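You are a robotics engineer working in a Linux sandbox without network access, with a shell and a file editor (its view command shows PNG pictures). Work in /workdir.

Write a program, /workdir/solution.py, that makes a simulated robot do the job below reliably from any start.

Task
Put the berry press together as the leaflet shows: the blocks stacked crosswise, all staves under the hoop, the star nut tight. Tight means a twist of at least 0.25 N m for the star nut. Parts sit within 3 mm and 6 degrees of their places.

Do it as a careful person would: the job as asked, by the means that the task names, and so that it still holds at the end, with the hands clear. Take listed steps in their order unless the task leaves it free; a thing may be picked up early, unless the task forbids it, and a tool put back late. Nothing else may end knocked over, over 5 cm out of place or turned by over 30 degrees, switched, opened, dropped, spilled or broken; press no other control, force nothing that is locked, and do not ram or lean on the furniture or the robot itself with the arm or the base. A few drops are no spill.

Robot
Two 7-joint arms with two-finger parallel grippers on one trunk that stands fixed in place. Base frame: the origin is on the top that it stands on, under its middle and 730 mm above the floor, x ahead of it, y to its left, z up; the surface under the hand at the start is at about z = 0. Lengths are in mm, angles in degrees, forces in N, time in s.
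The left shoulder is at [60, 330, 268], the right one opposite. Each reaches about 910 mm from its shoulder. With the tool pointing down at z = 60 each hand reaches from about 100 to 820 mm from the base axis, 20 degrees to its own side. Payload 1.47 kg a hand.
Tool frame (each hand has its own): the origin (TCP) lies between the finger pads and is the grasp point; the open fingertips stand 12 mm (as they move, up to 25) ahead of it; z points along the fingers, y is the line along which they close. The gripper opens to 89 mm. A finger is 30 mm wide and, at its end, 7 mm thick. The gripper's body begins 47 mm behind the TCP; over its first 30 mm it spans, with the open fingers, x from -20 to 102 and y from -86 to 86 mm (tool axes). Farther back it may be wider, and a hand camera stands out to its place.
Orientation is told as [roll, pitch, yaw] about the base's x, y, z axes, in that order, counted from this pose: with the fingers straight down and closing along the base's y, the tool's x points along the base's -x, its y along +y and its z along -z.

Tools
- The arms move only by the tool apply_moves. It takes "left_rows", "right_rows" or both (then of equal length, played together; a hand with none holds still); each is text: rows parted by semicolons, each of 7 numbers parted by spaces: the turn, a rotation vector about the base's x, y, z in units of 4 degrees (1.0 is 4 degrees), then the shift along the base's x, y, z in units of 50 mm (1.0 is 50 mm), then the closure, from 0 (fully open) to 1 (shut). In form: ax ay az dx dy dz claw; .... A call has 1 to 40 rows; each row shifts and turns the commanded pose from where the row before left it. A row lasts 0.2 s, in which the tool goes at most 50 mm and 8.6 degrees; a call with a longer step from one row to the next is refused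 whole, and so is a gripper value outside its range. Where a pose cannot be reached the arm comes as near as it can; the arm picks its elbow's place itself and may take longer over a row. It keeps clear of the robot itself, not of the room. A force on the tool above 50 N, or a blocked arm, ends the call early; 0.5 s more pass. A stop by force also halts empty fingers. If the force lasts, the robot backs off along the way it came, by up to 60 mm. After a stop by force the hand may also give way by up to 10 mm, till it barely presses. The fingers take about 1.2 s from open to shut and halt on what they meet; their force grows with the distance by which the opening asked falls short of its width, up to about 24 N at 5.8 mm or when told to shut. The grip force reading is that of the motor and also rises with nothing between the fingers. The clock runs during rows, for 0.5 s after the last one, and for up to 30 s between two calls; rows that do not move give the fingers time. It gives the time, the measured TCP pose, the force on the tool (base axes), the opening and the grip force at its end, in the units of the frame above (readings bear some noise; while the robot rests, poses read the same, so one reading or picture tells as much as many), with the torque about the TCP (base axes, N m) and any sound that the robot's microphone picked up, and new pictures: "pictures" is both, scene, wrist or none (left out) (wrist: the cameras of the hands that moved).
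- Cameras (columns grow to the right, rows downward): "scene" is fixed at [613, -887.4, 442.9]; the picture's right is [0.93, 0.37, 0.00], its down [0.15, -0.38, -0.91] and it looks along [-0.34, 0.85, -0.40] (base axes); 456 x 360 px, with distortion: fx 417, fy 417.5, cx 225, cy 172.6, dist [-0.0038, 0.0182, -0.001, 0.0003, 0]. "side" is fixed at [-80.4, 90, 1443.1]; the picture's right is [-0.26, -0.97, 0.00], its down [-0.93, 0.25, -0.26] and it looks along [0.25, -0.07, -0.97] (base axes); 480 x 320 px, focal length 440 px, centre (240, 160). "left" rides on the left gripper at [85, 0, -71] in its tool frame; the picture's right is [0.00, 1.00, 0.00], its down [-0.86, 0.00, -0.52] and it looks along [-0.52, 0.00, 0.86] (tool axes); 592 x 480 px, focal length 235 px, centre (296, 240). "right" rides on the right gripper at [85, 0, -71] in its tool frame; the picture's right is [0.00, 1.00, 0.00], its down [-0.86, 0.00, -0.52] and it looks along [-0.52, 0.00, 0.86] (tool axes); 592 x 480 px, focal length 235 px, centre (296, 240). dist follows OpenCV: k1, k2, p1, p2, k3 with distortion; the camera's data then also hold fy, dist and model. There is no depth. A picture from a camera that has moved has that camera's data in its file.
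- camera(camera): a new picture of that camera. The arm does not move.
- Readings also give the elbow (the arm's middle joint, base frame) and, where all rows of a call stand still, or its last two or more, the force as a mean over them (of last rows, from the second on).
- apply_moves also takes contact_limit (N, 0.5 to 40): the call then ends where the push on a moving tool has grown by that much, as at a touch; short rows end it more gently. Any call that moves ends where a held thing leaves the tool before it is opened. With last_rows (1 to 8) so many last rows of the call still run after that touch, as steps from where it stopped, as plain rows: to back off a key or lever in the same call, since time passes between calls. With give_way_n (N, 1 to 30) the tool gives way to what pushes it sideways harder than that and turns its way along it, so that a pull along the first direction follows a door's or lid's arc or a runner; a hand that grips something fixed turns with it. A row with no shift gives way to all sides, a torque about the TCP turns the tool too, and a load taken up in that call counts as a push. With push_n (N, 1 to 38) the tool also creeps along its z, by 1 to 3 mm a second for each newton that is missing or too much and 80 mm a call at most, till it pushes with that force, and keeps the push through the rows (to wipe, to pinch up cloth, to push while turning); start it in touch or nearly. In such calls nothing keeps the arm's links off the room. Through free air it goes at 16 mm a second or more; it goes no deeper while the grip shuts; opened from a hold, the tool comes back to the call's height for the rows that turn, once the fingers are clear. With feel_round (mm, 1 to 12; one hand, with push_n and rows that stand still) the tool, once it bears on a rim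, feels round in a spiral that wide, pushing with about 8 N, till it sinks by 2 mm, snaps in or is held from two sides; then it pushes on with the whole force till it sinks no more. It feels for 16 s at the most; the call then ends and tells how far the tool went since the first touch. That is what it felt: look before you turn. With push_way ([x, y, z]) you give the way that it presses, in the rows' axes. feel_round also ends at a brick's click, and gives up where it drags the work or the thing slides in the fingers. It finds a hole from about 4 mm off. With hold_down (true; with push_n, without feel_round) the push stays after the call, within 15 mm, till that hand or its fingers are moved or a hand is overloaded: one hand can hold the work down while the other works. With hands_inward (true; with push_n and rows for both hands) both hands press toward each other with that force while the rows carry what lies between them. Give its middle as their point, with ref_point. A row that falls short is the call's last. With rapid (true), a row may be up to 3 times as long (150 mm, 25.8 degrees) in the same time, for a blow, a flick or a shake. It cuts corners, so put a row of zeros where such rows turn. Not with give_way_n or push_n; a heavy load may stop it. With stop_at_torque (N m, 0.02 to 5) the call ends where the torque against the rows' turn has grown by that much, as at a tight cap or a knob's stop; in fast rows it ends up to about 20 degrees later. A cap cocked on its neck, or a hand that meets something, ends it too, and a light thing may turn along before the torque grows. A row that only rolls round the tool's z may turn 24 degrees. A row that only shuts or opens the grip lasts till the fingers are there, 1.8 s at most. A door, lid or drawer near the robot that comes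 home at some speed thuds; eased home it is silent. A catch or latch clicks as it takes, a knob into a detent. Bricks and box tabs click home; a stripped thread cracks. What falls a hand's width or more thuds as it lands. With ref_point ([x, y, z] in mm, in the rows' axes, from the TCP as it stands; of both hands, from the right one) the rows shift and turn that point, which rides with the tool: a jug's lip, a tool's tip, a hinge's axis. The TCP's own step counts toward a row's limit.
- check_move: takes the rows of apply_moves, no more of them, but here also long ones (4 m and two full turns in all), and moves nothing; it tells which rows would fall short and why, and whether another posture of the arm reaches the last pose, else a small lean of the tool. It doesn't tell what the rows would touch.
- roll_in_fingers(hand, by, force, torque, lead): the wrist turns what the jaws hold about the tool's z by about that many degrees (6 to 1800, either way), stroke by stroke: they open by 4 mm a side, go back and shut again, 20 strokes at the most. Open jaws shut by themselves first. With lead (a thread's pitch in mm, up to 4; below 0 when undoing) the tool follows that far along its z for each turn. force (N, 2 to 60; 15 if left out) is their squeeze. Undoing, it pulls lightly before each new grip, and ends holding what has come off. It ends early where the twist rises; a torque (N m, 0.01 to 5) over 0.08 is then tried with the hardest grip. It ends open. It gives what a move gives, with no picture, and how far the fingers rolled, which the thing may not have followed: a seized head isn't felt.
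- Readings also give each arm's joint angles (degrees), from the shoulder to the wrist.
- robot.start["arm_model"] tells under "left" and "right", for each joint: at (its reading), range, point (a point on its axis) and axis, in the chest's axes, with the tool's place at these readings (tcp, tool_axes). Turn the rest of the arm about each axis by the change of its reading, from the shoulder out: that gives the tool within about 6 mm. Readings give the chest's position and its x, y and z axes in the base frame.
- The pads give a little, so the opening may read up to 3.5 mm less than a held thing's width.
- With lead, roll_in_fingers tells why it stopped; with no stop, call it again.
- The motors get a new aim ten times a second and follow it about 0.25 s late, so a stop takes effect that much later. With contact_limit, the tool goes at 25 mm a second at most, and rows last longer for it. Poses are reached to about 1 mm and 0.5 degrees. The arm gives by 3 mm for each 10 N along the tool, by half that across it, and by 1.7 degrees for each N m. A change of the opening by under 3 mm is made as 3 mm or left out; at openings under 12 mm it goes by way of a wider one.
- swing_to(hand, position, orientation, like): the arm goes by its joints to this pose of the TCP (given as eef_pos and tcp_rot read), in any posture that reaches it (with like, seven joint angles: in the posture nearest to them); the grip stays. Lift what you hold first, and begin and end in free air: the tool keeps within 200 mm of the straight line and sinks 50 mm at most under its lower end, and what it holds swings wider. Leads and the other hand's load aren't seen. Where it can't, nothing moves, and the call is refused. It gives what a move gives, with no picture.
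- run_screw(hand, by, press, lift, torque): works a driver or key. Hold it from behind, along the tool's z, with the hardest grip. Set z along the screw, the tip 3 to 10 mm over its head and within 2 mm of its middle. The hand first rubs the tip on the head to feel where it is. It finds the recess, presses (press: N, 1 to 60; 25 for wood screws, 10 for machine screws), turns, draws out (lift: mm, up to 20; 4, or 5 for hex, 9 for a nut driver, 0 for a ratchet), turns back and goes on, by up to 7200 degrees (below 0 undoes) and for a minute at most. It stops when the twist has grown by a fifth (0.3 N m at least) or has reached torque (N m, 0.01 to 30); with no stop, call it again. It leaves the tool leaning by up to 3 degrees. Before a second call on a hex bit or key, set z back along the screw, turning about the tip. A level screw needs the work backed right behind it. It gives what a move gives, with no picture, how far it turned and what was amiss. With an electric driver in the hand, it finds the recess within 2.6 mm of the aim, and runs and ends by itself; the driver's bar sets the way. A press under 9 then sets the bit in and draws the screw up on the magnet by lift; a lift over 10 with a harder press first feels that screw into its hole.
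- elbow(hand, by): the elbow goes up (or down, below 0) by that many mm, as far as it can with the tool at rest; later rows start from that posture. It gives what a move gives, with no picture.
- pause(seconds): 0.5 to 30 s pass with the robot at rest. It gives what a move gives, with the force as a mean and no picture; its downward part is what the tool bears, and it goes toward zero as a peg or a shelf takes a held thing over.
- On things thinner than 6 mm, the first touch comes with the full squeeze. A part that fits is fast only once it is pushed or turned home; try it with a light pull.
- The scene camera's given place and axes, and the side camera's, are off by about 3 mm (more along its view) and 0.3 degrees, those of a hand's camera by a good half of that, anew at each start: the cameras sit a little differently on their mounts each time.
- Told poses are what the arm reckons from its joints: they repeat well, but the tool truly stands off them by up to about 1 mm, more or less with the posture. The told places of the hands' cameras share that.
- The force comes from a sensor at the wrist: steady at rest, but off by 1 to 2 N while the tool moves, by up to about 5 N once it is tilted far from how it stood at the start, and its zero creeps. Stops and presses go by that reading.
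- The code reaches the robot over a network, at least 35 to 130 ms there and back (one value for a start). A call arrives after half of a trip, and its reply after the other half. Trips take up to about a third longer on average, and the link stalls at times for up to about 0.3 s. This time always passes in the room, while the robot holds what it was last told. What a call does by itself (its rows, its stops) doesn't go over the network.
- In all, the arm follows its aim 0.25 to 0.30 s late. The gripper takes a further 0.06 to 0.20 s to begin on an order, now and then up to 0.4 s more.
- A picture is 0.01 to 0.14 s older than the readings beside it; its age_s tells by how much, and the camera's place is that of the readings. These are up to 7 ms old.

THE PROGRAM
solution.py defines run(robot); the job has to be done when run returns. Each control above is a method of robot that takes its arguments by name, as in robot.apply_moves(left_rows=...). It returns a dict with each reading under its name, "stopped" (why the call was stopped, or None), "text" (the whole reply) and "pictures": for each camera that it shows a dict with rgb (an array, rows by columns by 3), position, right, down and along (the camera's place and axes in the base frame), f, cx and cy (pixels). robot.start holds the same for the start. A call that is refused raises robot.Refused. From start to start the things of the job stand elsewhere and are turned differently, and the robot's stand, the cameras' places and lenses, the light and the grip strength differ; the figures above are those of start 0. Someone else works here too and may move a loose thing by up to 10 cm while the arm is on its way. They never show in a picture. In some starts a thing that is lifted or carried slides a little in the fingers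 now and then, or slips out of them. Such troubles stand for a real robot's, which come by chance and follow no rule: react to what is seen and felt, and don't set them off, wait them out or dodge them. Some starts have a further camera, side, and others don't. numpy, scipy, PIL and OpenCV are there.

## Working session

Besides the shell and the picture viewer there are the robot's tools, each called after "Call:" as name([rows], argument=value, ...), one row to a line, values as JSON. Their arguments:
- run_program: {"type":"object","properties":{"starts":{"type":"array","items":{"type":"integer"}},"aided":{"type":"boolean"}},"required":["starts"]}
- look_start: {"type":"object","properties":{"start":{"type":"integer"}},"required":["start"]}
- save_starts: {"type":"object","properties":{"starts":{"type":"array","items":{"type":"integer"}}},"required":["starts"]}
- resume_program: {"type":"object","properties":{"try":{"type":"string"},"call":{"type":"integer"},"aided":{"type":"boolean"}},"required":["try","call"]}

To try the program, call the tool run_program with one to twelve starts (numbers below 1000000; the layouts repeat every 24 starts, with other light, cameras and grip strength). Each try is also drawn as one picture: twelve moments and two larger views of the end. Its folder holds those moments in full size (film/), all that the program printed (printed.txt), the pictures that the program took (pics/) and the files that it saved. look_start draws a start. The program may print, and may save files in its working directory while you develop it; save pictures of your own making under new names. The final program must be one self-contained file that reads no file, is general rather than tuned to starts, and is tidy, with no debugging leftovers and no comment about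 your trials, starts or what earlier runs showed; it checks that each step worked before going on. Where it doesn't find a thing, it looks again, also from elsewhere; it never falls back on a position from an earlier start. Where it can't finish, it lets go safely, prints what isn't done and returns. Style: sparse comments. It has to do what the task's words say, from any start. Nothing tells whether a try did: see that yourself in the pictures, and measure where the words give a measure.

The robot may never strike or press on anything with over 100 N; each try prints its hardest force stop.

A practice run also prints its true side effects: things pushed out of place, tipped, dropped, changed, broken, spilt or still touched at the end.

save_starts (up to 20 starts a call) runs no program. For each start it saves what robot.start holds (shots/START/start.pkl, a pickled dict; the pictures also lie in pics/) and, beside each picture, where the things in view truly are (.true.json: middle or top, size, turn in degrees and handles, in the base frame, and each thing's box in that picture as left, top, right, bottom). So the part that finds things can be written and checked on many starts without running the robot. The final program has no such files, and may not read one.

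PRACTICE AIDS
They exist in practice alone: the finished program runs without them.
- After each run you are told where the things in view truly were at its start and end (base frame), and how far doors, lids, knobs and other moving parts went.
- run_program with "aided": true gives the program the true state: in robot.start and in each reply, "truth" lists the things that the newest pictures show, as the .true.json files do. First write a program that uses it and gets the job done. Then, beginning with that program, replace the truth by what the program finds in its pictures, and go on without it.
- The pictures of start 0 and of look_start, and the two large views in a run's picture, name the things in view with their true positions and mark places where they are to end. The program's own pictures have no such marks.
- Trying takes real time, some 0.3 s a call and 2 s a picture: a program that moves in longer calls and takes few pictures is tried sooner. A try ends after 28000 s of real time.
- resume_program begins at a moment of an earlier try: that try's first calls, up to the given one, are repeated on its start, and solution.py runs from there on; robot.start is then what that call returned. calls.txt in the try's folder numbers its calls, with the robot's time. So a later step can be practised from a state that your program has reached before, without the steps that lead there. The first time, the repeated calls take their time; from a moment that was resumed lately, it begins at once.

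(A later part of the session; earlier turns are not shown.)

```bash
cd /workdir && cat src/a_base.py src/b_arm.py src/g_scene.py
```

```text
"""Assembles the berry press as its leaflet shows, guided by the hand cameras and the wrist force."""
import collections
import contextlib
import functools
import itertools

import cv2
import numpy as np
from scipy.sparse.csgraph import dijkstra
from scipy.spatial import cKDTree
from scipy.spatial.transform import Rotation

HANDS = ('left', 'right')
EX, EY, EZ = np.eye(3)
DOWN = np.diag([-1.0, 1.0, -1.0])


class Trouble(Exception):
    """A step did not work out."""


class Lost(Trouble):
    """Things are not where, or as, they were thought to be."""

    def __init__(self, things):
        names = ', '.join(thing.shape.name for thing in things)
        super().__init__(f'could not make out or take hold of: {names or "a part"}')
        self.things = things


# ---------------------------------------------------------------- geometry

def vec(*values):
    return np.array(values, float)


def norm(v):
    return np.linalg.norm(v, axis=-1)


def unit(v):
    return v / (norm(v)[..., None] + 1e-12)


def turn(axis, degrees):
    return Rotation.from_rotvec(unit(np.asarray(axis, float)) * np.radians(degrees)).as_matrix()


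def rotvec(R):
    return Rotation.from_matrix(R).as_rotvec(degrees=True)


def from_rotvec(degrees):
    return Rotation.from_rotvec(degrees, degrees=True).as_matrix()


def angle(a, b):
    return np.degrees(np.arccos(np.clip(unit(a) @ unit(b), -1, 1)))


def heading(v):
    return np.degrees(np.arctan2(v[1], v[0]))


def polar(radius, degrees, z=0.0):
    a = np.radians(degrees)
    return np.stack(np.broadcast_arrays(radius * np.cos(a), radius * np.sin(a), z), -1)


class Pose:
    def __init__(self, t=(0, 0, 0), R=np.eye(3)):
        self.t = np.array(t, float)
        self.R = np.array(R, float)

    def __call__(self, points):
        return np.asarray(points, float) @ self.R.T + self.t

    def __matmul__(self, other):
        return Pose(self(other.t), self.R @ other.R)

    def local(self, points):
        return (np.asarray(points, float) - self.t) @ self.R

    def inv(self):
        return Pose(-self.t @ self.R, self.R.T)

    def shifted(self, by):
        return Pose(self.t + by, self.R)

    def turned(self, R, about):
        return Pose(about + R @ (self.t - about), R @ self.R)

    def toward(self, other, share):
        step = from_rotvec(rotvec(other.R @ self.R.T) * share)
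        return Pose(self.t + (other.t - self.t) * share, step @ self.R)

    def gap(self, other):
        return norm(other.t - self.t), norm(rotvec(other.R @ self.R.T))


def flat(x, y, z, yaw=0.0):
    return Pose((x, y, z), turn(EZ, yaw))


def hand_down(yaw, pitch=0.0):
    return turn(EZ, yaw) @ turn(EY, pitch) @ DOWN


def box_distance(points, half):
    d = np.abs(points) - half
    return norm(np.maximum(d, 0)) + np.minimum(d.max(-1), 0)
# ---------------------------------------------------------------- arms

FULL_OPENING = 89.0
LINK_RADIUS, SELF_GAP = 55.0, 58.0
SPHERE = np.concatenate([polar(np.cos(a), np.arange(0, 360, 24), np.sin(a)) for a in np.linspace(-1.2, 1.2, 7)])
CAMERA = vec(85, 0, -71)


def reach(opening):
    """How far the fingertips stand ahead of the TCP."""
    return np.sqrt(55.0 ** 2 - (opening / 2 - 9) ** 2) - 30


def hand_at(tip, R, opening):
    return Pose(tip - R[:, 2] * reach(opening), R)


class Chain:
    """Kinematics of one arm, for many postures at once."""

    def __init__(self, start, name):
        model = start['arm_model'][name]
        chest = Pose(start['chest position'], np.transpose(start['chest axes']))
        self.home = vec(*model['at'])
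        self.limits = np.array(model['range'], float)
        self.points = chest(model['point'])
        self.axes = unit(np.array(model['axis'], float) @ chest.R.T)
        self.skew = np.cross(np.eye(3), self.axes[:, None, :])
        tool_axes = Rotation.from_matrix(chest.R @ np.transpose(model['tool_axes'])).as_matrix()
        self.tool = Pose(chest(model['tcp']), tool_axes)

    def forward(self, joints):
        a = np.radians(joints - self.home)[..., None, None]
        turns = np.eye(3) + np.sin(a) * self.skew + (1 - np.cos(a)) * (self.skew @ self.skew)
        R, t = np.tile(np.eye(3), (len(joints), 1, 1)), np.zeros((len(joints), 3))
        points, axes = np.empty((2, len(joints), 7, 3))
        for i in range(7):
            points[:, i], axes[:, i] = R @ self.points[i] + t, R @ self.axes[i]
            R = R @ turns[:, i]
            t = points[:, i] - R @ self.points[i]
        return R @ self.tool.t + t, R @ self.tool.R, points, axes

    def pose(self, joints):
        t, R, _, _ = self.forward(joints[None])
        return Pose(t[0], R[0])

    def solve(self, poses, seed=None, margin=4.0):
        """Elbow-up postures for these tool poses, a margin off the joints' ends, and whether each is reached."""
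        goal_t, goal_R = np.array([p.t for p in poses]), np.array([p.R for p in poses])
        if seed is None:
            joints = np.tile(vec(0, -10, 0, 115, 0, 70, 0), (len(poses), 1))
            to_wrist = goal_t - 200 * goal_R[:, :, 2] - self.points[0]
            for i, wanted in ((0, to_wrist), (6, goal_R[:, :, 0] + 0.5 * goal_R[:, :, 2])):
                t, R, _, axes = self.forward(joints)
                now = R[:, :, 0] if i else t - self.points[0]
                joints[:, i] += np.sign(axes[:, i, 2]) * (heading(wanted.T) - heading(now.T))
                joints[:, i] = (joints[:, i] + 180) % 360 - 180
        else:
            joints = np.broadcast_to(seed, (len(poses), 7)).astype(float)
        for step in range(40):
            t, R, points, axes = self.forward(joints)
            error = np.c_[(goal_t - t) / 300, np.radians(rotvec(goal_R @ R.transpose(0, 2, 1)))]
            J = np.concatenate([np.cross(axes, t[:, None] - points) / 300, axes], 2)
            unwinding = joints[:, 6:] * np.sum(J[:, 6] * error, 1, keepdims=True) < 0
            J[:, 6] *= unwinding | (np.abs(joints[:, 6:]) < self.limits[6, 1] - margin - 1)
            inverse = J @ np.linalg.inv(J.transpose(0, 2, 1) @ J + 3e-4 * np.eye(6))
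            change = np.degrees(inverse @ error[..., None])
            if seed is None and step < 25:
                wish = -joints * vec(0, 0, 0.5, 0, 0.1, 0, 0)
                change += (np.eye(7) - inverse @ J.transpose(0, 2, 1)) @ wish[..., None]
            size = np.abs(change).max(1)
            joints += change[..., 0] * np.minimum(1, 20 / (size + 1e-9))
            joints = np.clip(joints, self.limits[:, 0] + margin, self.limits[:, 1] - margin)
            if size.max() < 0.02:
                break
        return joints, norm(error) < 0.004


def links(points):
    """Middles of the balls that fill an arm, from the shoulder out."""
    joints = points[:, [1, 2, 3, 5, 6]]
    return np.hstack([np.linspace(joints[:, k], joints[:, k + 1], n, axis=1) for k, n in enumerate((8, 2, 9, 3))])


class Arm:
    def __init__(self, robot, name):
        self.robot, self.name = robot, name
        self.side = 1 if name == 'left' else -1
        self.chain, self.mount = Chain(robot.start, name), Mount()
        self.claw, self.width = 0.0, 0.0
        self.load = self.hold = self.taken = None
        self.shunned = []
        self.home = Pose((270, 470 * self.side, 350), hand_down(-80 * self.side))
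        self.home_joints = self.chain.solve([self.home])[0][0]
        _, _, points, axes = self.chain.forward(self.home_joints[None])
        shoulder = points[0, 0] - np.r_[np.outer((40, 80, 120), EZ), 50 * self.side * axes[:, 1]]
        self.home_balls = np.r_[links(points)[0], shoulder]
        self.read(robot.start)
        self.aim = self.pose

    def home_skin(self, gap):
        """Points that stand off the parked arm by a gap."""
        balls = self.home_balls[:, None] + (LINK_RADIUS + gap) * SPHERE
        return np.r_[balls.reshape(-1, 3), self.home(hand_corners(FULL_OPENING).reshape(-1, 3))]

    def read(self, reply):
        def value(key):
            return np.array(reply[f'{self.name}_{key}'], float)

        turned = Rotation.from_euler('xyz', value('tcp_rot'), degrees=True).as_matrix()
        self.pose = Pose(value('eef_pos'), turned @ DOWN)
        self.joints, self.opening = value('joint angles'), float(value('opening'))
        self.force, self.stopped = value('wrist_force'), reply.get('stopped')
        if self.load:
            self.load.pose = self.pose @ self.hold
        return reply

    @property
    def carried(self):
        return self.hold(self.load.shape.skin) if self.load else np.empty((0, 3))

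    @property
    def empty(self):
        return self.opening < self.width - 5

    @contextlib.contextmanager
    def trying(self, hand):
        """A hand pose that leads to trouble is not planned again."""
        try:
            yield
        except Trouble:
            if not (self.load and self.empty):
                self.shunned.append(hand)
            raise

    def shuns(self, hand):
        return any(np.less(hand.gap(bad), (11, 20)).all() for bad in self.shunned)

    def rows(self, poses):
        steps = [np.r_[rotvec(b.R @ a.R.T) / 4, (b.t - a.t) / 50, self.claw] for a, b in zip(poses, poses[1:])]
        return {f'{self.name}_rows': ';'.join(' '.join(f'{v:.5f}' for v in step) for step in steps)}

    def move(self, *path, pace=30.0, rest=0, **options):
        """Goes straight through these poses, at so many mm a row; true if nothing stopped the arm."""
        poses = [self.aim]
        for goal, step in zip(path, np.broadcast_to(pace, len(path))):
            start = poses[-1]
            distance, degrees = start.gap(goal)
            count = int(max(1, np.ceil(distance / step), np.ceil(degrees / min(8, 1 + step / 4))))
            poses += [start.toward(goal, (k + 1) / count) for k in range(count)]
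        poses += poses[-1:] * rest
        for first in range(0, len(poses) - 1, 40):
            part = poses[first:first + 41]
            self.read(self.robot.apply_moves(**self.rows(part), **options))
            self.aim = self.pose if 'push_n' in options else part[-1]
            if self.stopped:
                passed = [a.toward(b, share) for a, b in zip(part, part[1:]) for share in np.linspace(0, 1, 11)]
                nearest = min(passed, key=lambda pose: sum(pose.gap(self.pose)))
                self.aim = nearest if nearest.gap(self.pose)[0] < 4 else self.pose
                return False
        return True

    def shift(self, by, **options):
        return self.move(self.aim.shifted(by), **options)

    def go(self, *path, **options):
        """A move through free air that has to arrive."""
        if not self.move(*path, **options) or max(self.pose.gap(path[-1])) > 3:
            self.aim = self.pose
            raise Trouble(f'the {self.name} hand did not get through')

    def reaches(self, *path):
        return 'every row is in reach' in self.robot.check_move(**self.rows([self.aim, *path]))['text']

    def set_opening(self, opening):
        """The fingers go there with the next move."""
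        self.claw = float(np.clip(1 - opening / FULL_OPENING, 0, 1))

    def grip(self, opening):
        self.set_opening(opening)
        self.move(rest=1)

    def swing(self, pose, joints):
        angles = Rotation.from_matrix(pose.R @ DOWN).as_euler('xyz', degrees=True)
        try:
            self.read(self.robot.swing_to(hand=self.name, position=pose.t.tolist(), orientation=angles.tolist(),
                                          like=joints.tolist()))
        except self.robot.Refused:
            return False
        self.aim = pose
        if self.stopped or max(self.pose.gap(pose)) > 4:
            self.aim = self.pose
            raise Trouble(f'the {self.name} arm was stopped on its way')
        return True

    def roll(self, by, **options):
        self.read(self.robot.roll_in_fingers(hand=self.name, by=by, force=20, **options))
        self.aim = self.pose
        self.set_opening(self.opening)

    def look(self):
        picture = self.robot.camera(camera=self.name)['pictures'][self.name]
        return View(picture, self.mount, self.pose, self.opening)
# ---------------------------------------------------------------- the scene

class Stage:
    """One step of the leaflet, with seats in the press's frame.

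    A part is lined up at hover over its seat and let go no higher than drop. A guided one has to enter something.
    """

    def __init__(self, name, shape, seats, hover, drop=2.5, guided=True):
        self.name, self.shape, self.seats = name, shape, seats
        self.hover, self.drop, self.guided = hover, drop, guided


class Goal(Pose):
    """Where a part is let go over its seat."""

    def __init__(self, pose, stage, seat):
        super().__init__(pose.t + stage.drop * EZ, pose.R)
        self.stage, self.seat = stage, seat


BLOCK_OFFSET = 21.0
SLOTS = [flat(*polar(SLOT_RADIUS, a, SLOT_FLOOR + 50), a + 90) for a in range(0, 360, 36)]
STAGES = [Stage('strainer', STRAINER, [flat(0, 0, SLOT_FLOOR)], 104, 4),
          Stage('half plates', PLATE, [flat(0, 0, 31.6, yaw) for yaw in (-90, 90)], 23, 10.3),
          Stage('lower blocks', BLOCK, [flat(0, y, 60.6) for y in both_ways(BLOCK_OFFSET)], 10, guided=False),
          Stage('upper blocks', BLOCK, [flat(x, 0, 86.6, 90) for x in both_ways(BLOCK_OFFSET)], 10, guided=False),
          Stage('thrust disc', DISC, [flat(0, 0, 99.6)], 32, 5),
          Stage('staves', STAVE, SLOTS, 21, 5),
          Stage('hoop', HOOP, [flat(0, 0, SLOT_FLOOR + 85)], 22, 5),
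          Stage('star nut', NUT, [flat(0, 0, 109.6)], 22, 14.5)]
GOOD_FIT, ALLOWED_FIT = (2.2, 4.5), (3.5, 6.5)
INNER_TABLE = vec(295, 330, np.inf)
PARTS = (HOOP, STRAINER, DISC, PLATE, BLOCK, STAVE, NUT)


class Scene:
    def __init__(self):
        self.things = [Thing(STAND, Pose())]

    def all(self, shape):
        return [thing for thing in self.things if thing.shape is shape]

    def missing(self, shape):
        return shape.count - len(self.all(shape))

    @property
    def press(self):
        return self.all(PRESS)[0]

    @property
    def mat(self):
        return self.all(UNDERLAY)[0]

    @property
    def parts(self):
        return [thing for thing in self.things if thing.shape in PARTS]

    @property
    def progress(self):
        return sum(bool(thing.seat) for thing in self.things)

    def ground(self, points, inset=0.0):
        return MAT * (np.abs(self.mat.pose.local(points)[..., :2]) < MAT_HALF - inset).all(-1)

    def inward(self, points):
        """The shifts that take these points well inside the table's edge."""
        mat = self.mat.pose if self.all(UNDERLAY) else Pose((345, 0, 0))
        places = mat.local(points)
        return (np.clip(places, -INNER_TABLE, INNER_TABLE) - places) @ mat.R.T

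    def open_seats(self, stage):
        return [seat for seat in stage.seats if not any(thing.seat is seat for thing in self.things)]

    def undone(self):
        return [stage for stage in STAGES if self.open_seats(stage)]

    def goals(self, stage):
        return [Goal(self.press.pose @ seat @ spin, stage, seat)
                for seat in self.open_seats(stage) for spin in SPINS[stage.shape]]

    def intruders(self, but=None):
        """The parts that lie in the press, but not in a seat; the topmost first."""
        inside = [thing for thing in self.parts
                  if not thing.seat and thing is not but and norm(self.press.pose.local(thing.skin)[:, :2]).min() < 82]
        return sorted(inside, key=lambda thing: -thing.middle[2])

    def exposed(self):
        """The parts in the press that lie open to view and can have been knocked out of place."""
        k, intruders = STAGES.index(self.undone()[0]), self.intruders()
        seats = STAGES[k].seats
        if STAGES[k - 1].shape in (BLOCK, STAVE) and not any(thing.shape is HOOP for thing in intruders):
            seats = seats + STAGES[k - 1].seats
        return [thing for thing in self.parts if thing.seat in seats] + intruders

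    def assign_seats(self, press):
        """Counts an exposed part as seated if it lies in a seat, and the steps before are done."""
        former = {thing: thing.seat for thing in self.exposed()}
        for thing in former:
            thing.seat = None
        for stage in self.undone():
            for seat, thing in itertools.product(self.open_seats(stage), former):
                limits = ALLOWED_FIT if former[thing] is seat else GOOD_FIT
                if thing.shape is stage.shape and np.less(misfit(thing, press @ seat), limits).all():
                    thing.seat = seat
            if self.open_seats(stage):
                return

    def shift_press(self, pose):
        pose = flat(*pose.t[:2], MAT, heading(pose.R[:, 0]))
        change, self.press.pose = pose @ self.press.pose.inv(), pose
        for thing in self.things:
            if thing.seat:
                thing.pose = change @ thing.pose
```

```bash
cd /workdir && cat src/i_watch.py
```

```text
# ---------------------------------------------------------------- keeping watch

def station(x, y, pitch, yaw=0.0):
    R = hand_down(yaw, pitch)
    return Pose(vec(x, y, 330) - R @ CAMERA, R)


def stations(rows, ys, yaw):
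    """A round of places to look from, there and back along the rows, on either side."""
    return [station(x, side * y, pitch, side * yaw) for side in (1, -1)
            for k, (x, pitch) in enumerate(rows) for y in ys[::(-1) ** k]]


ROUNDS = [stations(((240, 35), (400, 12), (520, 25)), (410, 270, 130), 0),
          stations(((200, 40), (330, 30), (480, 15)), (480, 340, 200, 50), -30),
          stations(((280, 50), (420, -10)), (450, 300, 150, 20), 35)]
CALIBRATING_SIGHTS = (330, 0, 20), (230, 5, 30), (240, 35, -50), (230, 20, -110), (230, 10, 110), (320, 20, -60)
CHECKING_SIGHTS = (235, 25, -10), (235, 25, -90), (235, 25, -170), (235, -25, -90), (225, 0, -90)
TABLE = vec(-90, -600), vec(800, 600)
PRESS_FLOORS = 32, 43, 55, 81, 105, 125
CONVINCING_IN_PRESS = {STRAINER: 0.6, PLATE: 0.5, BLOCK: 0.42, STAVE: 0.45, NUT: 0.38}

SLID = vec(4, 4, 0.15, 0.01, 0.01, 4)
NUDGED = vec(2, 2, 0.4, 0.6, 0.6, 2)
ON_TIP = vec(0.3, 0.3, 2, 0.01, 0.01, 10)
STANDING = vec(3, 3, 0.6, 0.2, 0.2, 0.6)
LOOSE = vec(3, 3, 3, 4, 4, 4)
HELD = vec(0.6, 0.4, 0.5, 0.15, 0.2, 0.7)
SUNK = vec(0.6, 0.4, 2, 0.15, 0.3, 0.7)
TURNED = vec(1.2, 0.4, 2, 0.15, 2, 0.7)


def there(thing, doubt=1.0):
    return thing.score > doubt * (0.21 if thing.shape is NUT else 0.32)


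class Watch:
    """Finds the things and keeps the scene up to date."""

    def __init__(self, arms, scene, pilot):
        self.arms, self.scene, self.pilot = arms, scene, pilot
        self.reported = set()

    def others(self, thing):
        return [other for other in self.scene.things if other is not thing]

    def tour(self, poses, arm=None):
        """Views from these poses, or from higher up where there is no room."""
        views = []
        for pose in poses:
            looker = arm or self.arms[int(pose.t[1] < 0)]
            points = self.pilot.planner.space(looker).points
            lifted = (pose.shifted(lift * EZ) for lift in (0, 30, 60, 90))
            pose = next((pose for pose in lifted if hand_gap(points, pose, FULL_OPENING) > 20), None)
            if pose and self.pilot.visit(looker, raised(pose)):
                if looker.opening < FULL_OPENING - 5:
                    looker.grip(FULL_OPENING)
                if pose.t[2] < looker.aim.t[2] - 3:
                    looker.move(pose, contact_limit=8)
                views.append(looker.look())
        return views

    def round_press(self, arm, sights, height):
        """Views of the press, each from a distance, a slant and a bearing."""
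        poses = []
        for distance, slant, bearing in sights:
            R = hand_down(bearing * arm.side, 23 - slant)
            eye = self.scene.press.pose(height * EZ) - distance * turn(EZ, bearing * arm.side) @ turn(EY, -slant) @ -EZ
            poses.append(Pose(eye - R @ CAMERA, R))
        return self.tour(poses, arm)

    def press_views(self, arm=None):
        arm = arm or self.arms[int(self.scene.press.pose.t[1] < 0)]
        return self.round_press(arm, CHECKING_SIGHTS, 85)

    def survey(self):
        """Finds the press, calibrates the cameras on it, and finds the tall leaflet before going near it."""
        scene, views = self.scene, []
        outer = [pose for pose in ROUNDS[0] if pose(CAMERA)[0] > 450]
        for poses in ROUNDS:
            views += self.tour([pose for pose in poses if pose(CAMERA)[0] < 450])
            scene.things += self.find_press(Search(views, TABLE))
            if not scene.missing(PRESS):
                break
        else:
            raise Trouble('the press was not found')
        close = [view for arm in self.arms[::-1] for view in self.round_press(arm, CALIBRATING_SIGHTS, RING_TOP)]
        calibrate([scene.press], views + close, [], [LEVEL])
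        self.search(Search(views, TABLE), [BOARD])
        for poses in [outer] + ROUNDS[1:]:
            views += self.tour(poses)
            self.search(Search(views, TABLE), [UNDERLAY])
            if not scene.missing(UNDERLAY):
                break
        else:
            raise Trouble('the mat was not found')
        for board in scene.all(BOARD):
            fit(board, views, spans=(12, 10, 8, 6, 4, 3, 2, 2))
        balance(views, scene.mat)
        found = self.search(self.over_table(views))
        things = [thing for thing in scene.things if thing.shape is not STAND]
        scene.shift_press(scene.press.pose)
        scene.mat.pose.t[2] = 0
        spreads = [SLIDING if thing.shape in (PRESS, UNDERLAY) else ANY for thing in things]
        calibrate(things, views + close, scene.things, spreads)
        for thing in found:
            self.settle(thing, views)
        if not self.complete():
            self.find_missing(ROUNDS[1:], views=views)

    def find_press(self, search):
        """The press, turned so that its spout matches too."""
        found = search.find(PRESS, 1, self.scene.all(STAND))
        rivals = [Thing(PRESS, press.pose @ spin) for press in found for spin in spins(36)]
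        for rival in rivals:
            fit(rival, search.views, (), LEVEL, (4, 3, 2))
        return sorted(rivals, key=lambda rival: rival.score)[-1:]

    def complete(self):
        return not any(self.scene.missing(shape) for shape in (RACK, BOARD, *PARTS))

    def over_table(self, views):
        middle = self.scene.mat.pose.t[:2]
        return Search(views, (middle - (400, 510), middle + (345, 510)))

    def search(self, search, shapes=(RACK, BOARD, *PARTS), hints=()):
        """Adds the missing things that the search turns up."""
        scene, count = self.scene, len(self.scene.things)
        for shape in shapes:
            if scene.missing(shape) and len(search.views) > 2:
                scene.things += search.find(shape, scene.missing(shape), scene.things, hints)
        return scene.things[count:]

    def settle(self, thing, views):
        """Refines the pose, and lays the thing level if it looks so."""
        others = self.others(thing)
        fit(thing, views, others, LOOSE, (3, 2, 2))
        if thing.shape is BLOCK:
            polish(thing, views, others)
        sunk = (self.scene.ground(thing.skin, 4) - thing.skin[:, 2]).max()
        if sunk > 0.5:
            thing.pose = thing.pose.shifted(EZ * (sunk - 0.5))
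            fit(thing, views, others, SLID, (3, 2, 2))
        righting = lying(thing.pose.R) @ thing.pose.R.T
        thing.level = False
        if norm(rotvec(righting)) < 6:
            rival = Thing(thing.shape, thing.pose.turned(righting, thing.middle))
            drop = rival.skin[:, 2].min() - self.scene.ground(rival.skin).max()
            rival.pose = rival.pose.shifted(-EZ * drop * (abs(drop) < 4))
            fit(rival, views, others, SLID, (3, 2, 2))
            if rival.score > thing.score - (0.1 if thing.shape is NUT else 0.025):
                thing.pose, thing.score, thing.level = rival.pose, rival.score, True

    def gone(self, things, views, doubt=1.0):
        """Those of the things that these views should show, and don't."""
        gone = []
        for thing in things:
            near = [view for view in views if norm(view.pose.t - thing.middle) < 400]
            if near and not thing.seat and thing.shape not in (STAND, UNDERLAY, BOARD):
                probe = Thing(thing.shape, thing.pose)
                match = fit(probe, near, self.others(thing), NUDGED, (3, 2, 2))
                if match.coverage > 0.3 and not there(probe, doubt):
                    gone.append(thing)
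        return gone

    def confirm(self, arm, view):
        """Makes sure that nothing under the hand has been moved."""
        if arm.load:
            view.mask(arm.load.skin)
        near = [thing for thing in self.scene.parts if norm((thing.middle - arm.pose.t)[:2]) < 200
                and thing is not arm.load and (thing, thing.moves) not in self.reported]
        gone = self.gone(near, [view], 0.7)
        if gone:
            self.reported.update((thing, thing.moves) for thing in gone)
            raise Lost(gone)

    def refine(self, thing, views):
        """Refines the pose, also from a little nearer and farther, which looks much the same."""
        others, sideways = self.others(thing), np.cross(views[-1].tool.R[:, 1], EZ)
        rivals = [Thing(thing.shape, thing.pose.shifted(by * sideways)) for by in (0, -7, 7)]
        matches = [fit(rival, views, others, SLID if thing.level else NUDGED, (6, 5, 4, 3, 2, 2)) for rival in rivals]
        best = matches[np.argmax([max(0.45, rivals[0].score + 0.05), rivals[1].score, rivals[2].score])]
        thing.score = best.thing.score
        if there(thing):
            thing.pose = best.thing.pose
        elif best.coverage > 0.15:
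            raise Lost([thing])

    def review(self, thing, views):
        """Refines the pose, also if the thing has tilted; false if it is not there."""
        others, rival = self.others(thing), Thing(thing.shape, thing.pose)
        fit(thing, views, others, SLID if thing.level else NUDGED, (5, 4, 3, 2, 2))
        fit(rival, views, others, ANY, (8, 8, 6, 4, 3, 2, 2))
        if rival.score > max(thing.score + 0.12, 0.45) and max(misfit(rival, thing.pose)) > 3.5:
            thing.pose, thing.score, thing.level = rival.pose, rival.score, False
        return there(thing, 0.8)

    def refine_press(self, views):
        """The pose of the press as these views show it."""
        press = self.scene.press
        probe = Thing(PRESS, press.pose)
        fit(probe, views, self.others(press), STANDING, (5, 4, 3, 2, 2))
        if not there(probe):
            raise Lost([press])
        self.scene.shift_press(probe.pose)
        return probe.pose

    def follow_load(self, arm, view):
        """Finds how the load sits in the fingers, also after it has slid or turned between the pads."""
        thing, tool = arm.load, view.tool
        others, start, closing = self.others(thing), thing.pose, tool.R[:, 1]
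        pads = tool(EZ * (reach(arm.opening) - 10))

        def held(pose, spread, spans):
            match = fit(Thing(thing.shape, pose), [view], others, spread, spans, tool.R)
            return match.thing, match.score_across(closing) + match.thing.score if len(match.index) >= 10 else np.nan

        best, firm = held(start, HELD, (6, 5, 4, 3, 2, 2))
        if firm < 0.9:
            downs, worth = (-EZ, -tool.R @ arm.taken.hand.R[2]), 0
            tilts = range(-52, 53, 4) if norm(np.cross(thing.middle - pads, EZ)) > 4 else range(-6, 7, 3)
            for down, depth, tilt in itertools.product(downs[:1 + (angle(*downs) > 8)], range(0, 21, 3), tilts):
                pose = start.turned(turn(closing, tilt), pads).shifted(depth * down)
                rival, score = held(pose, TURNED if tilt else SUNK, (5, 3, 2))
                value = score - 0.25 * bool(tilt) - 0.15 * abs(tilt) / tilts.stop
                if score > (max(0.95, 1.75 * firm) if tilt else max(0.88, firm + 0.25)) and value > worth:
                    best, worth = rival, value
        thing.pose, thing.score = best.pose, best.score
        arm.hold = tool.inv() @ thing.pose

    def audit(self, views):
        """Looks in the press for missing parts, and checks those that lie open there."""
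        scene, press = self.scene, self.refine_press(views)
        self.search_press(views, press)
        gone = [thing for thing in scene.exposed()
                if len(Match(thing, views, scene.things).index) > 60 and not self.review(thing, views)]
        if gone:
            scene.things = [thing for thing in scene.things if thing not in gone]
            self.search_press(views, press)
        scene.assign_seats(press)

    def search_press(self, views, press):
        """Adds the missing parts that lie in the press; one that may as well lie in a seat is taken to."""
        stage, middle = self.scene.undone()[0], press.t[:2]
        if stage.shape is NUT and self.scene.missing(NUT):
            self.search_spindle(views, press)
        seated = [Thing(stage.shape, press @ seat) for seat in self.scene.open_seats(stage)]
        search = Search(views, (middle - 125, middle + 125), PRESS_FLOORS, CONVINCING_IN_PRESS)
        for thing in self.search(search, PARTS, seated):
            self.settle(thing, views)
        for thing, rival in itertools.product(self.scene.intruders(), seated):
            if thing.shape is rival.shape and np.less(misfit(thing, rival.pose), (8, 15)).all():
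                fit(rival, views, self.others(thing), SLID)
                if rival.score > thing.score - 0.025:
                    thing.pose, thing.score, thing.level = rival.pose, rival.score, True

    def search_spindle(self, views, press):
        """Adds the nut if it sits on the tip of the spindle."""
        rivals = [Thing(NUT, press @ flat(0, 0, NUT_ON_TIP, yaw)) for yaw in range(0, 60, 15)]
        for rival in rivals:
            fit(rival, views, self.scene.things, ON_TIP)
        nut = max(rivals, key=lambda rival: rival.score)
        if there(nut, 1.15):
            nut.level = True
            self.scene.things.append(nut)

    def find_missing(self, rounds, places=(), views=()):
        """Looks for what has moved or is missing, from one round of places after the other.

        Things at the given places, and in later rounds all poor matches, have to prove themselves anew.
        """
        scene, views, doubted = self.scene, list(views), []
        for k, poses in enumerate(rounds):
            views += self.tour(poses)
            gone = self.gone(scene.things, views)
            for press in self.find_press(Search(views, TABLE)) if scene.press in gone else ():
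                scene.shift_press(press.pose)
            doubted += [thing for thing in scene.parts if not thing.seat and thing not in scene.intruders()
                        and (thing.score < 0.6 if k else any(norm(place - thing.middle) < 60 for place in places))]
            scene.things = [thing for thing in scene.things if thing not in gone + doubted or thing.shape is PRESS]
            for thing in self.search(self.over_table(views), hints=doubted + gone):
                self.settle(thing, views)
                thing.moves = max((old.moves for old in doubted if norm(old.middle - thing.middle) < 40), default=0)
            by_press = any(norm((place - scene.press.pose.t)[:2]) < 170 for place in places)
            if not k and (by_press or not self.complete()):
                self.audit(self.press_views())
            if self.complete():
                return
```

```bash
cd /workdir && cat src/j_job.py
```

```text
# ---------------------------------------------------------------- the job

PATIENCE, MOST_SEARCHES = 30, 12
TIGHT, PITCH = 0.45, 1.75
PECKS = np.r_[[vec(0, 0, 0)], polar(1.4, (0, 180, 90, 270)), polar(2.8, (0, 180)),
              polar(2, (45, 135, 225, 315)), polar(2.8, (90, 270))]


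class Job:
    def __init__(self, robot):
        self.robot, self.scene = robot, Scene()
        self.arms = [Arm(robot, name) for name in HANDS]
        self.planner = Planner(self.arms, self.scene)
        self.pilot = Pilot(self.planner)
        self.watch = Watch(self.arms, self.scene, self.pilot)
        self.doubts, self.searches = [], collections.Counter()
        self.tries, self.tight = 0, False

    def work(self):
        self.watch.survey()
        attempts = collections.Counter()
        while self.scene.undone():
            progress = self.scene.progress
            attempts[progress] += 1
            if attempts[progress] > PATIENCE or self.searches[progress] > MOST_SEARCHES:
                raise Trouble(f'no headway with the {self.scene.undone()[0].name}')
            try:
                self.recover()
                if self.scene.undone():
                    self.step(self.scene.undone()[0])
            except Lost as lost:
                self.doubts.append(lost.things)
            except Trouble:
                pass

    def let_go(self):
        """Puts down what is still held and takes the hands away."""
        for arm in self.arms:
            for self.tries in range(1, 5):
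                with contextlib.suppress(Trouble):
                    if arm.load and not arm.empty:
                        self.put(arm, self.planner.put_down(arm, []))
        for arm in self.arms:
            with contextlib.suppress(Trouble):
                self.pilot.park(arm)

    def recover(self):
        """Notes what has slipped out of a hand, and finds what is no longer where it was."""
        for arm in self.arms:
            if arm.load:
                arm.grip(0)
                if arm.empty:
                    self.doubts.append([arm.load])
                    self.scene.things.remove(arm.load)
                    arm.load = None
        if self.doubts and not any(arm.load for arm in self.arms):
            first = self.searches[self.scene.progress] % len(ROUNDS)
            self.searches[self.scene.progress] += 1
            places = [thing.middle for things in self.doubts for thing in things]
            self.watch.find_missing(ROUNDS[first:] + ROUNDS[:first], places)
            self.doubts.clear()

    def step(self, stage):
        for arm in self.arms:
            if arm.load:
                self.tries += 1
                all_clear = not self.doubts and not self.scene.intruders(arm.load)
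                wanted = all_clear and arm.load.shape is stage.shape and self.tries < 4
                return self.put(arm, self.planner.put_down(arm, self.scene.goals(stage) if wanted else []))
        move, self.tries = self.plan(stage), 0
        self.approach(move)
        if isinstance(move, Shove):
            return self.shove(move)
        if isinstance(move, Drag):
            return self.drag(move)
        if stage.shape is NUT and norm(self.scene.press.pose.local(move.thing.pose.t) - NUT_ON_TIP * EZ) < 6:
            return self.run_down(move.arm, move.thing, stage.seats[0])
        self.pick(move)
        self.put(move.arm, move.put)

    def plan(self, stage):
        scene, planner = self.scene, self.planner
        things = [thing for thing in scene.all(stage.shape) if not thing.seat]
        if not things:
            raise Lost([])
        intruders = scene.intruders()
        for margin in (3, 1, -1):
            if intruders:
                move = planner.clear_press(intruders, stage, margin)
            else:
                move = planner.next_move(things, scene.goals(stage), margin)
            if move:
                return move
        for arm in self.arms:
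            arm.shunned.clear()
        raise Lost(intruders or things)

    def approach(self, move):
        """Brings the fingers down by the thing, after a close look at it."""
        arm, thing, way = move.arm, move.thing, move.pick
        thing.pose = way.pose
        self.pilot.make_way(arm)
        arm.grip(way.opening)
        with arm.trying(way.hand):
            self.pilot.fly(arm, way.top, way.joints)
            if not arm.reaches(backed_off(way.hand), way.hand):
                raise Trouble(f'the {thing.shape.name} is out of reach this way')
        views = [arm.look()]
        self.watch.confirm(arm, views[0])
        with arm.trying(way.hand):
            arm.go(backed_off(way.hand), contact_limit=8)
            views.append(arm.look())
            self.watch.refine(thing, views)
            hand = thing.pose @ way.grasp.pose
            if self.planner.space(arm, [thing]).gap(hand, way.grasp.width, way.opening) < min(0, way.gap - 1):
                raise Trouble(f'no room for the fingers at the {thing.shape.name}')
            arm.move(backed_off(hand, 35), backed_off(hand, 10), hand, pace=(5, 5, 2.5), contact_limit=4)
            if arm.pose.gap(hand)[0] > 3:
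                raise Lost([thing])

    def shove(self, move):
        arm, thing = move.arm, move.thing
        thing.pose, thing.moves = thing.pose.shifted(move.by - 4 * unit(move.by)), thing.moves + 1
        arm.shift(move.by, pace=4, contact_limit=6)
        back = arm.aim.shifted(-3 * unit(move.by))
        arm.go(back, backed_off(back), pace=(3, 10))
        self.check(arm, thing, None)

    def drag(self, move):
        """Slides the thing along under the fingertips, which go farther as they slip on it."""
        arm, thing, goal = move.arm, move.thing, move.goal
        arm.shift(-9 * EZ, pace=1.3, contact_limit=3)
        start = flat(*thing.pose.t, heading(thing.pose.R[:, 0]))
        end, hold = Pose((*goal.t[:2], start.t[2]), goal.R), start.inv() @ arm.aim
        arm.move(*(start.toward(end, share) @ hold for share in np.linspace(0, 3, 13)), pace=2, push_n=4)
        thing.pose, thing.level = start.toward(end, 0.7), True
        arm.move(backed_off(arm.aim), pace=8)
        arm.aim = arm.pose
        self.watch.audit(self.watch.press_views(arm))

    def pick(self, move):
        arm, thing, way = move.arm, move.thing, move.pick
        with arm.trying(way.hand):
            arm.grip(0)
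            if not -5 < arm.opening - way.grasp.width < 3:
                arm.grip(way.opening)
                raise Lost([thing])
        arm.load, arm.hold, arm.width, arm.taken = thing, arm.pose.inv() @ thing.pose, arm.opening, way
        arm.hold.t[1] = way.grasp.pose.inv().t[1]
        thing.seat, thing.moves = None, thing.moves + 1
        self.pilot.lift(arm)

    def put(self, arm, way):
        thing, stage, seat = arm.load, ASIDE, None
        if isinstance(way.pose, Goal):
            stage, seat = way.pose.stage, way.pose.seat
        screwed = seat and thing.shape is NUT
        way = wound_back(arm, way) if screwed else way
        with arm.trying(way.hand):
            self.pilot.fly(arm, way.top, way.joints)
            if not arm.reaches(way.hand):
                raise Trouble(f'the {thing.shape.name} cannot be put down this way')
        target = self.line_up(arm, way, stage)
        self.lower(arm, target, stage)
        if seat and not stage.guided:
            self.trim(arm, target)
        if screwed:
            self.start_thread(arm)
            self.run_down(arm, thing, seat)
        else:
            self.release(arm, way, target)
            self.check(arm, thing, seat)

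    def line_up(self, arm, way, stage):
        """Brings the load over its place by sight, and gives the pose that it is to have there."""
        thing, target = arm.load, way.pose.shifted(-EZ * stage.drop)
        in_press = self.scene.press.pose.inv() @ target
        space = self.planner.space(arm, [thing])
        for look in range(4):
            view = arm.look()
            self.watch.follow_load(arm, view)
            if stage is not ASIDE:
                target = self.watch.refine_press([view]) @ in_press
            elif not look and not self.doubts:
                self.watch.confirm(arm, view)
            hand = target @ arm.hold.inv()
            lowest = hand.shifted(EZ * stage.drop)
            if max(lowest.gap(way.hand)) > 2.5:
                if min(space.gap(lowest, way.grasp.width, way.opening), space.ground_gap(lowest, way.grasp.width)) < 0:
                    raise Trouble(f'the {thing.shape.name} has slid in the fingers')
            hover = hand.shifted(EZ * stage.hover)
            error = max(arm.aim.gap(hover))
            if error > 0.3 and not arm.move(hover, contact_limit=8):
                if stage is ASIDE and arm.pose.gap(hover)[0] < 15 * (1 + self.tries):
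                    break
                self.doubts.append([thing] + [self.scene.press] * (stage is not ASIDE))
                raise Trouble(f'the {thing.shape.name} has met something too early')
            if error < 2:
                break
        return target

    def lower(self, arm, target, stage):
        """Feels the load down into its place, trying all round where it catches on an edge."""
        tare, start = arm.force, arm.aim
        floor = start.t[2] - (arm.load.pose.t[2] - target.t[2]) - 25
        touches = []
        for peck in PECKS @ turn(EZ, heading(start.R[:, 0])).T:
            if touches:
                places = arm.aim.t, start.t + peck
                arm.go(*(Pose((*place[:2], max(touches) + 2.5), start.R) for place in places), pace=3)
            for _ in range(4):
                self.touch_down(arm, floor, 7 if touches and stage.guided else 3.5)
                side = (arm.force - tare) * (1, 1, 0)
                if norm(side) > 1.5:
                    arm.shift(unit(side) * min(1.5, norm(side) / 5))
                if arm.load.pose.t[2] - target.t[2] < stage.drop:
                    return
                touches.append(arm.pose.t[2])
                if touches[-1] > min(touches[:-1], default=np.inf) - 1 and norm(side) < 1.5:
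                    break
            if not stage.guided:
                return
        self.doubts.append([self.scene.press, arm.load])
        raise Trouble(f'the {arm.load.shape.name} does not go in')

    @staticmethod
    def touch_down(arm, floor, force=3.5):
        arm.shift(EZ * (floor - arm.aim.t[2]), pace=1.3, contact_limit=force)
        if arm.empty:
            raise Trouble(f'the {arm.load.shape.name} has slipped out')

    def trim(self, arm, target):
        """Sets the load down anew as long as the hand has come down beside its aim."""
        for _ in range(3):
            error = (target.t - arm.load.pose.t) * (1, 1, 0)
            if norm(error) < 0.8:
                return
            arm.move(arm.aim.shifted(2 * EZ), arm.aim.shifted(2 * EZ + 0.8 * error), pace=2, contact_limit=5)
            self.touch_down(arm, arm.aim.t[2] - 8)

    @staticmethod
    def release(arm, way, target):
        thing, arm.load = arm.load, None
        thing.pose, thing.level = Pose((*thing.pose.t[:2], target.t[2]), target.R), True
        arm.grip(way.opening)
        arm.go(backed_off(arm.aim, 24), backed_off(arm.aim), pace=(6, 13))

    def check(self, arm, thing, seat):
        """Looks how the thing has come to lie; from all round, if it is not plainly in its seat."""
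        views, released = [arm.look()], thing.pose
        if self.watch.review(thing, views) and thing.level:
            if not seat or np.less(misfit(thing, self.watch.refine_press(views) @ seat), GOOD_FIT).all():
                thing.seat = seat
                return
        thing.pose, thing.level = released, True
        if seat:
            self.watch.audit(self.watch.press_views(arm))
        if not seat or not self.watch.complete():
            raise Lost([thing])

    @staticmethod
    def start_thread(arm):
        """Turns the nut under a light push, and pulls to feel that it has caught."""
        quarters = [arm.aim.turned(turn(EZ, -by), arm.load.pose.t) for by in (90, 180, 270)]
        arm.move(*quarters, push_n=4, stop_at_torque=0.3)
        held_at = arm.pose.t[2]
        arm.shift(EZ * 5, pace=1, contact_limit=4)
        if arm.empty or arm.pose.t[2] > held_at + 3:
            raise Trouble('the star nut did not take the thread')

    def run_down(self, arm, nut, seat):
        """Screws the nut down and makes sure that it has come to bear."""
        home = self.scene.press.pose @ seat
        arm.load, nut.pose, nut.seat = None, home, seat
        for _ in range(3):
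            for _ in range(6):
                arm.roll(900, torque=TIGHT, lead=PITCH)
                if 'rose to the torque' in (arm.stopped or '') or 'shut on nothing' in (arm.stopped or ''):
                    break
            tight, grip = 'rose to the torque' in (arm.stopped or ''), arm.aim
            excess = self.feel_top(arm, home.t[2] + NUT_HEIGHT)
            if excess < -10:
                nut.seat = None
                raise Lost([nut])
            self.tight = tight and excess < 4
            if self.tight:
                return
            arm.grip(70)
            arm.go(grip, pace=3, contact_limit=8)
            if tight:
                arm.roll(-360, torque=2 * TIGHT, lead=-PITCH)
        arm.go(backed_off(arm.aim), pace=8)

    @staticmethod
    def feel_top(arm, height):
        """Touches what is under the hand with shut fingers, and tells how far that stands above a height."""
        arm.go(backed_off(arm.aim), pace=8)
        above = arm.aim
        arm.grip(0)
        arm.shift(EZ * (height - 12 + reach(0) - above.t[2]), pace=1.3, contact_limit=3)
        excess = arm.pose.t[2] - reach(0) - height
        arm.go(above, pace=8)
        return excess


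def wound_back(arm, way):
    """The same way with the wrist turned back, so that it has nearly a whole turn ahead."""
    sense = np.sign(arm.chain.forward(way.joints[None])[3][0, 6, 2])
    back = 150 - sense * way.joints[6]
    spin = turn(EZ, back), way.pose.t
    wound = Way(way.pose.turned(*spin), way.grasp, way.cost)
    wound.opening, wound.top = way.opening, way.top.turned(*spin)
    wound.joints = way.joints + sense * back * np.eye(7)[6]
    return wound


ASIDE = Stage('aside', None, [], 12, 0, guided=False)


def run(robot):
    job = Job(robot)
    try:
        job.work()
    except Trouble as trouble:
        print(f'Stopped: {trouble}.')
    job.let_go()
    undone = [stage.name for stage in job.scene.undone()] + ['tightening the star nut'] * (not job.tight)
    print('Not done: ' + ', '.join(undone) if undone else 'The press is put together and the star nut is tight.')
```

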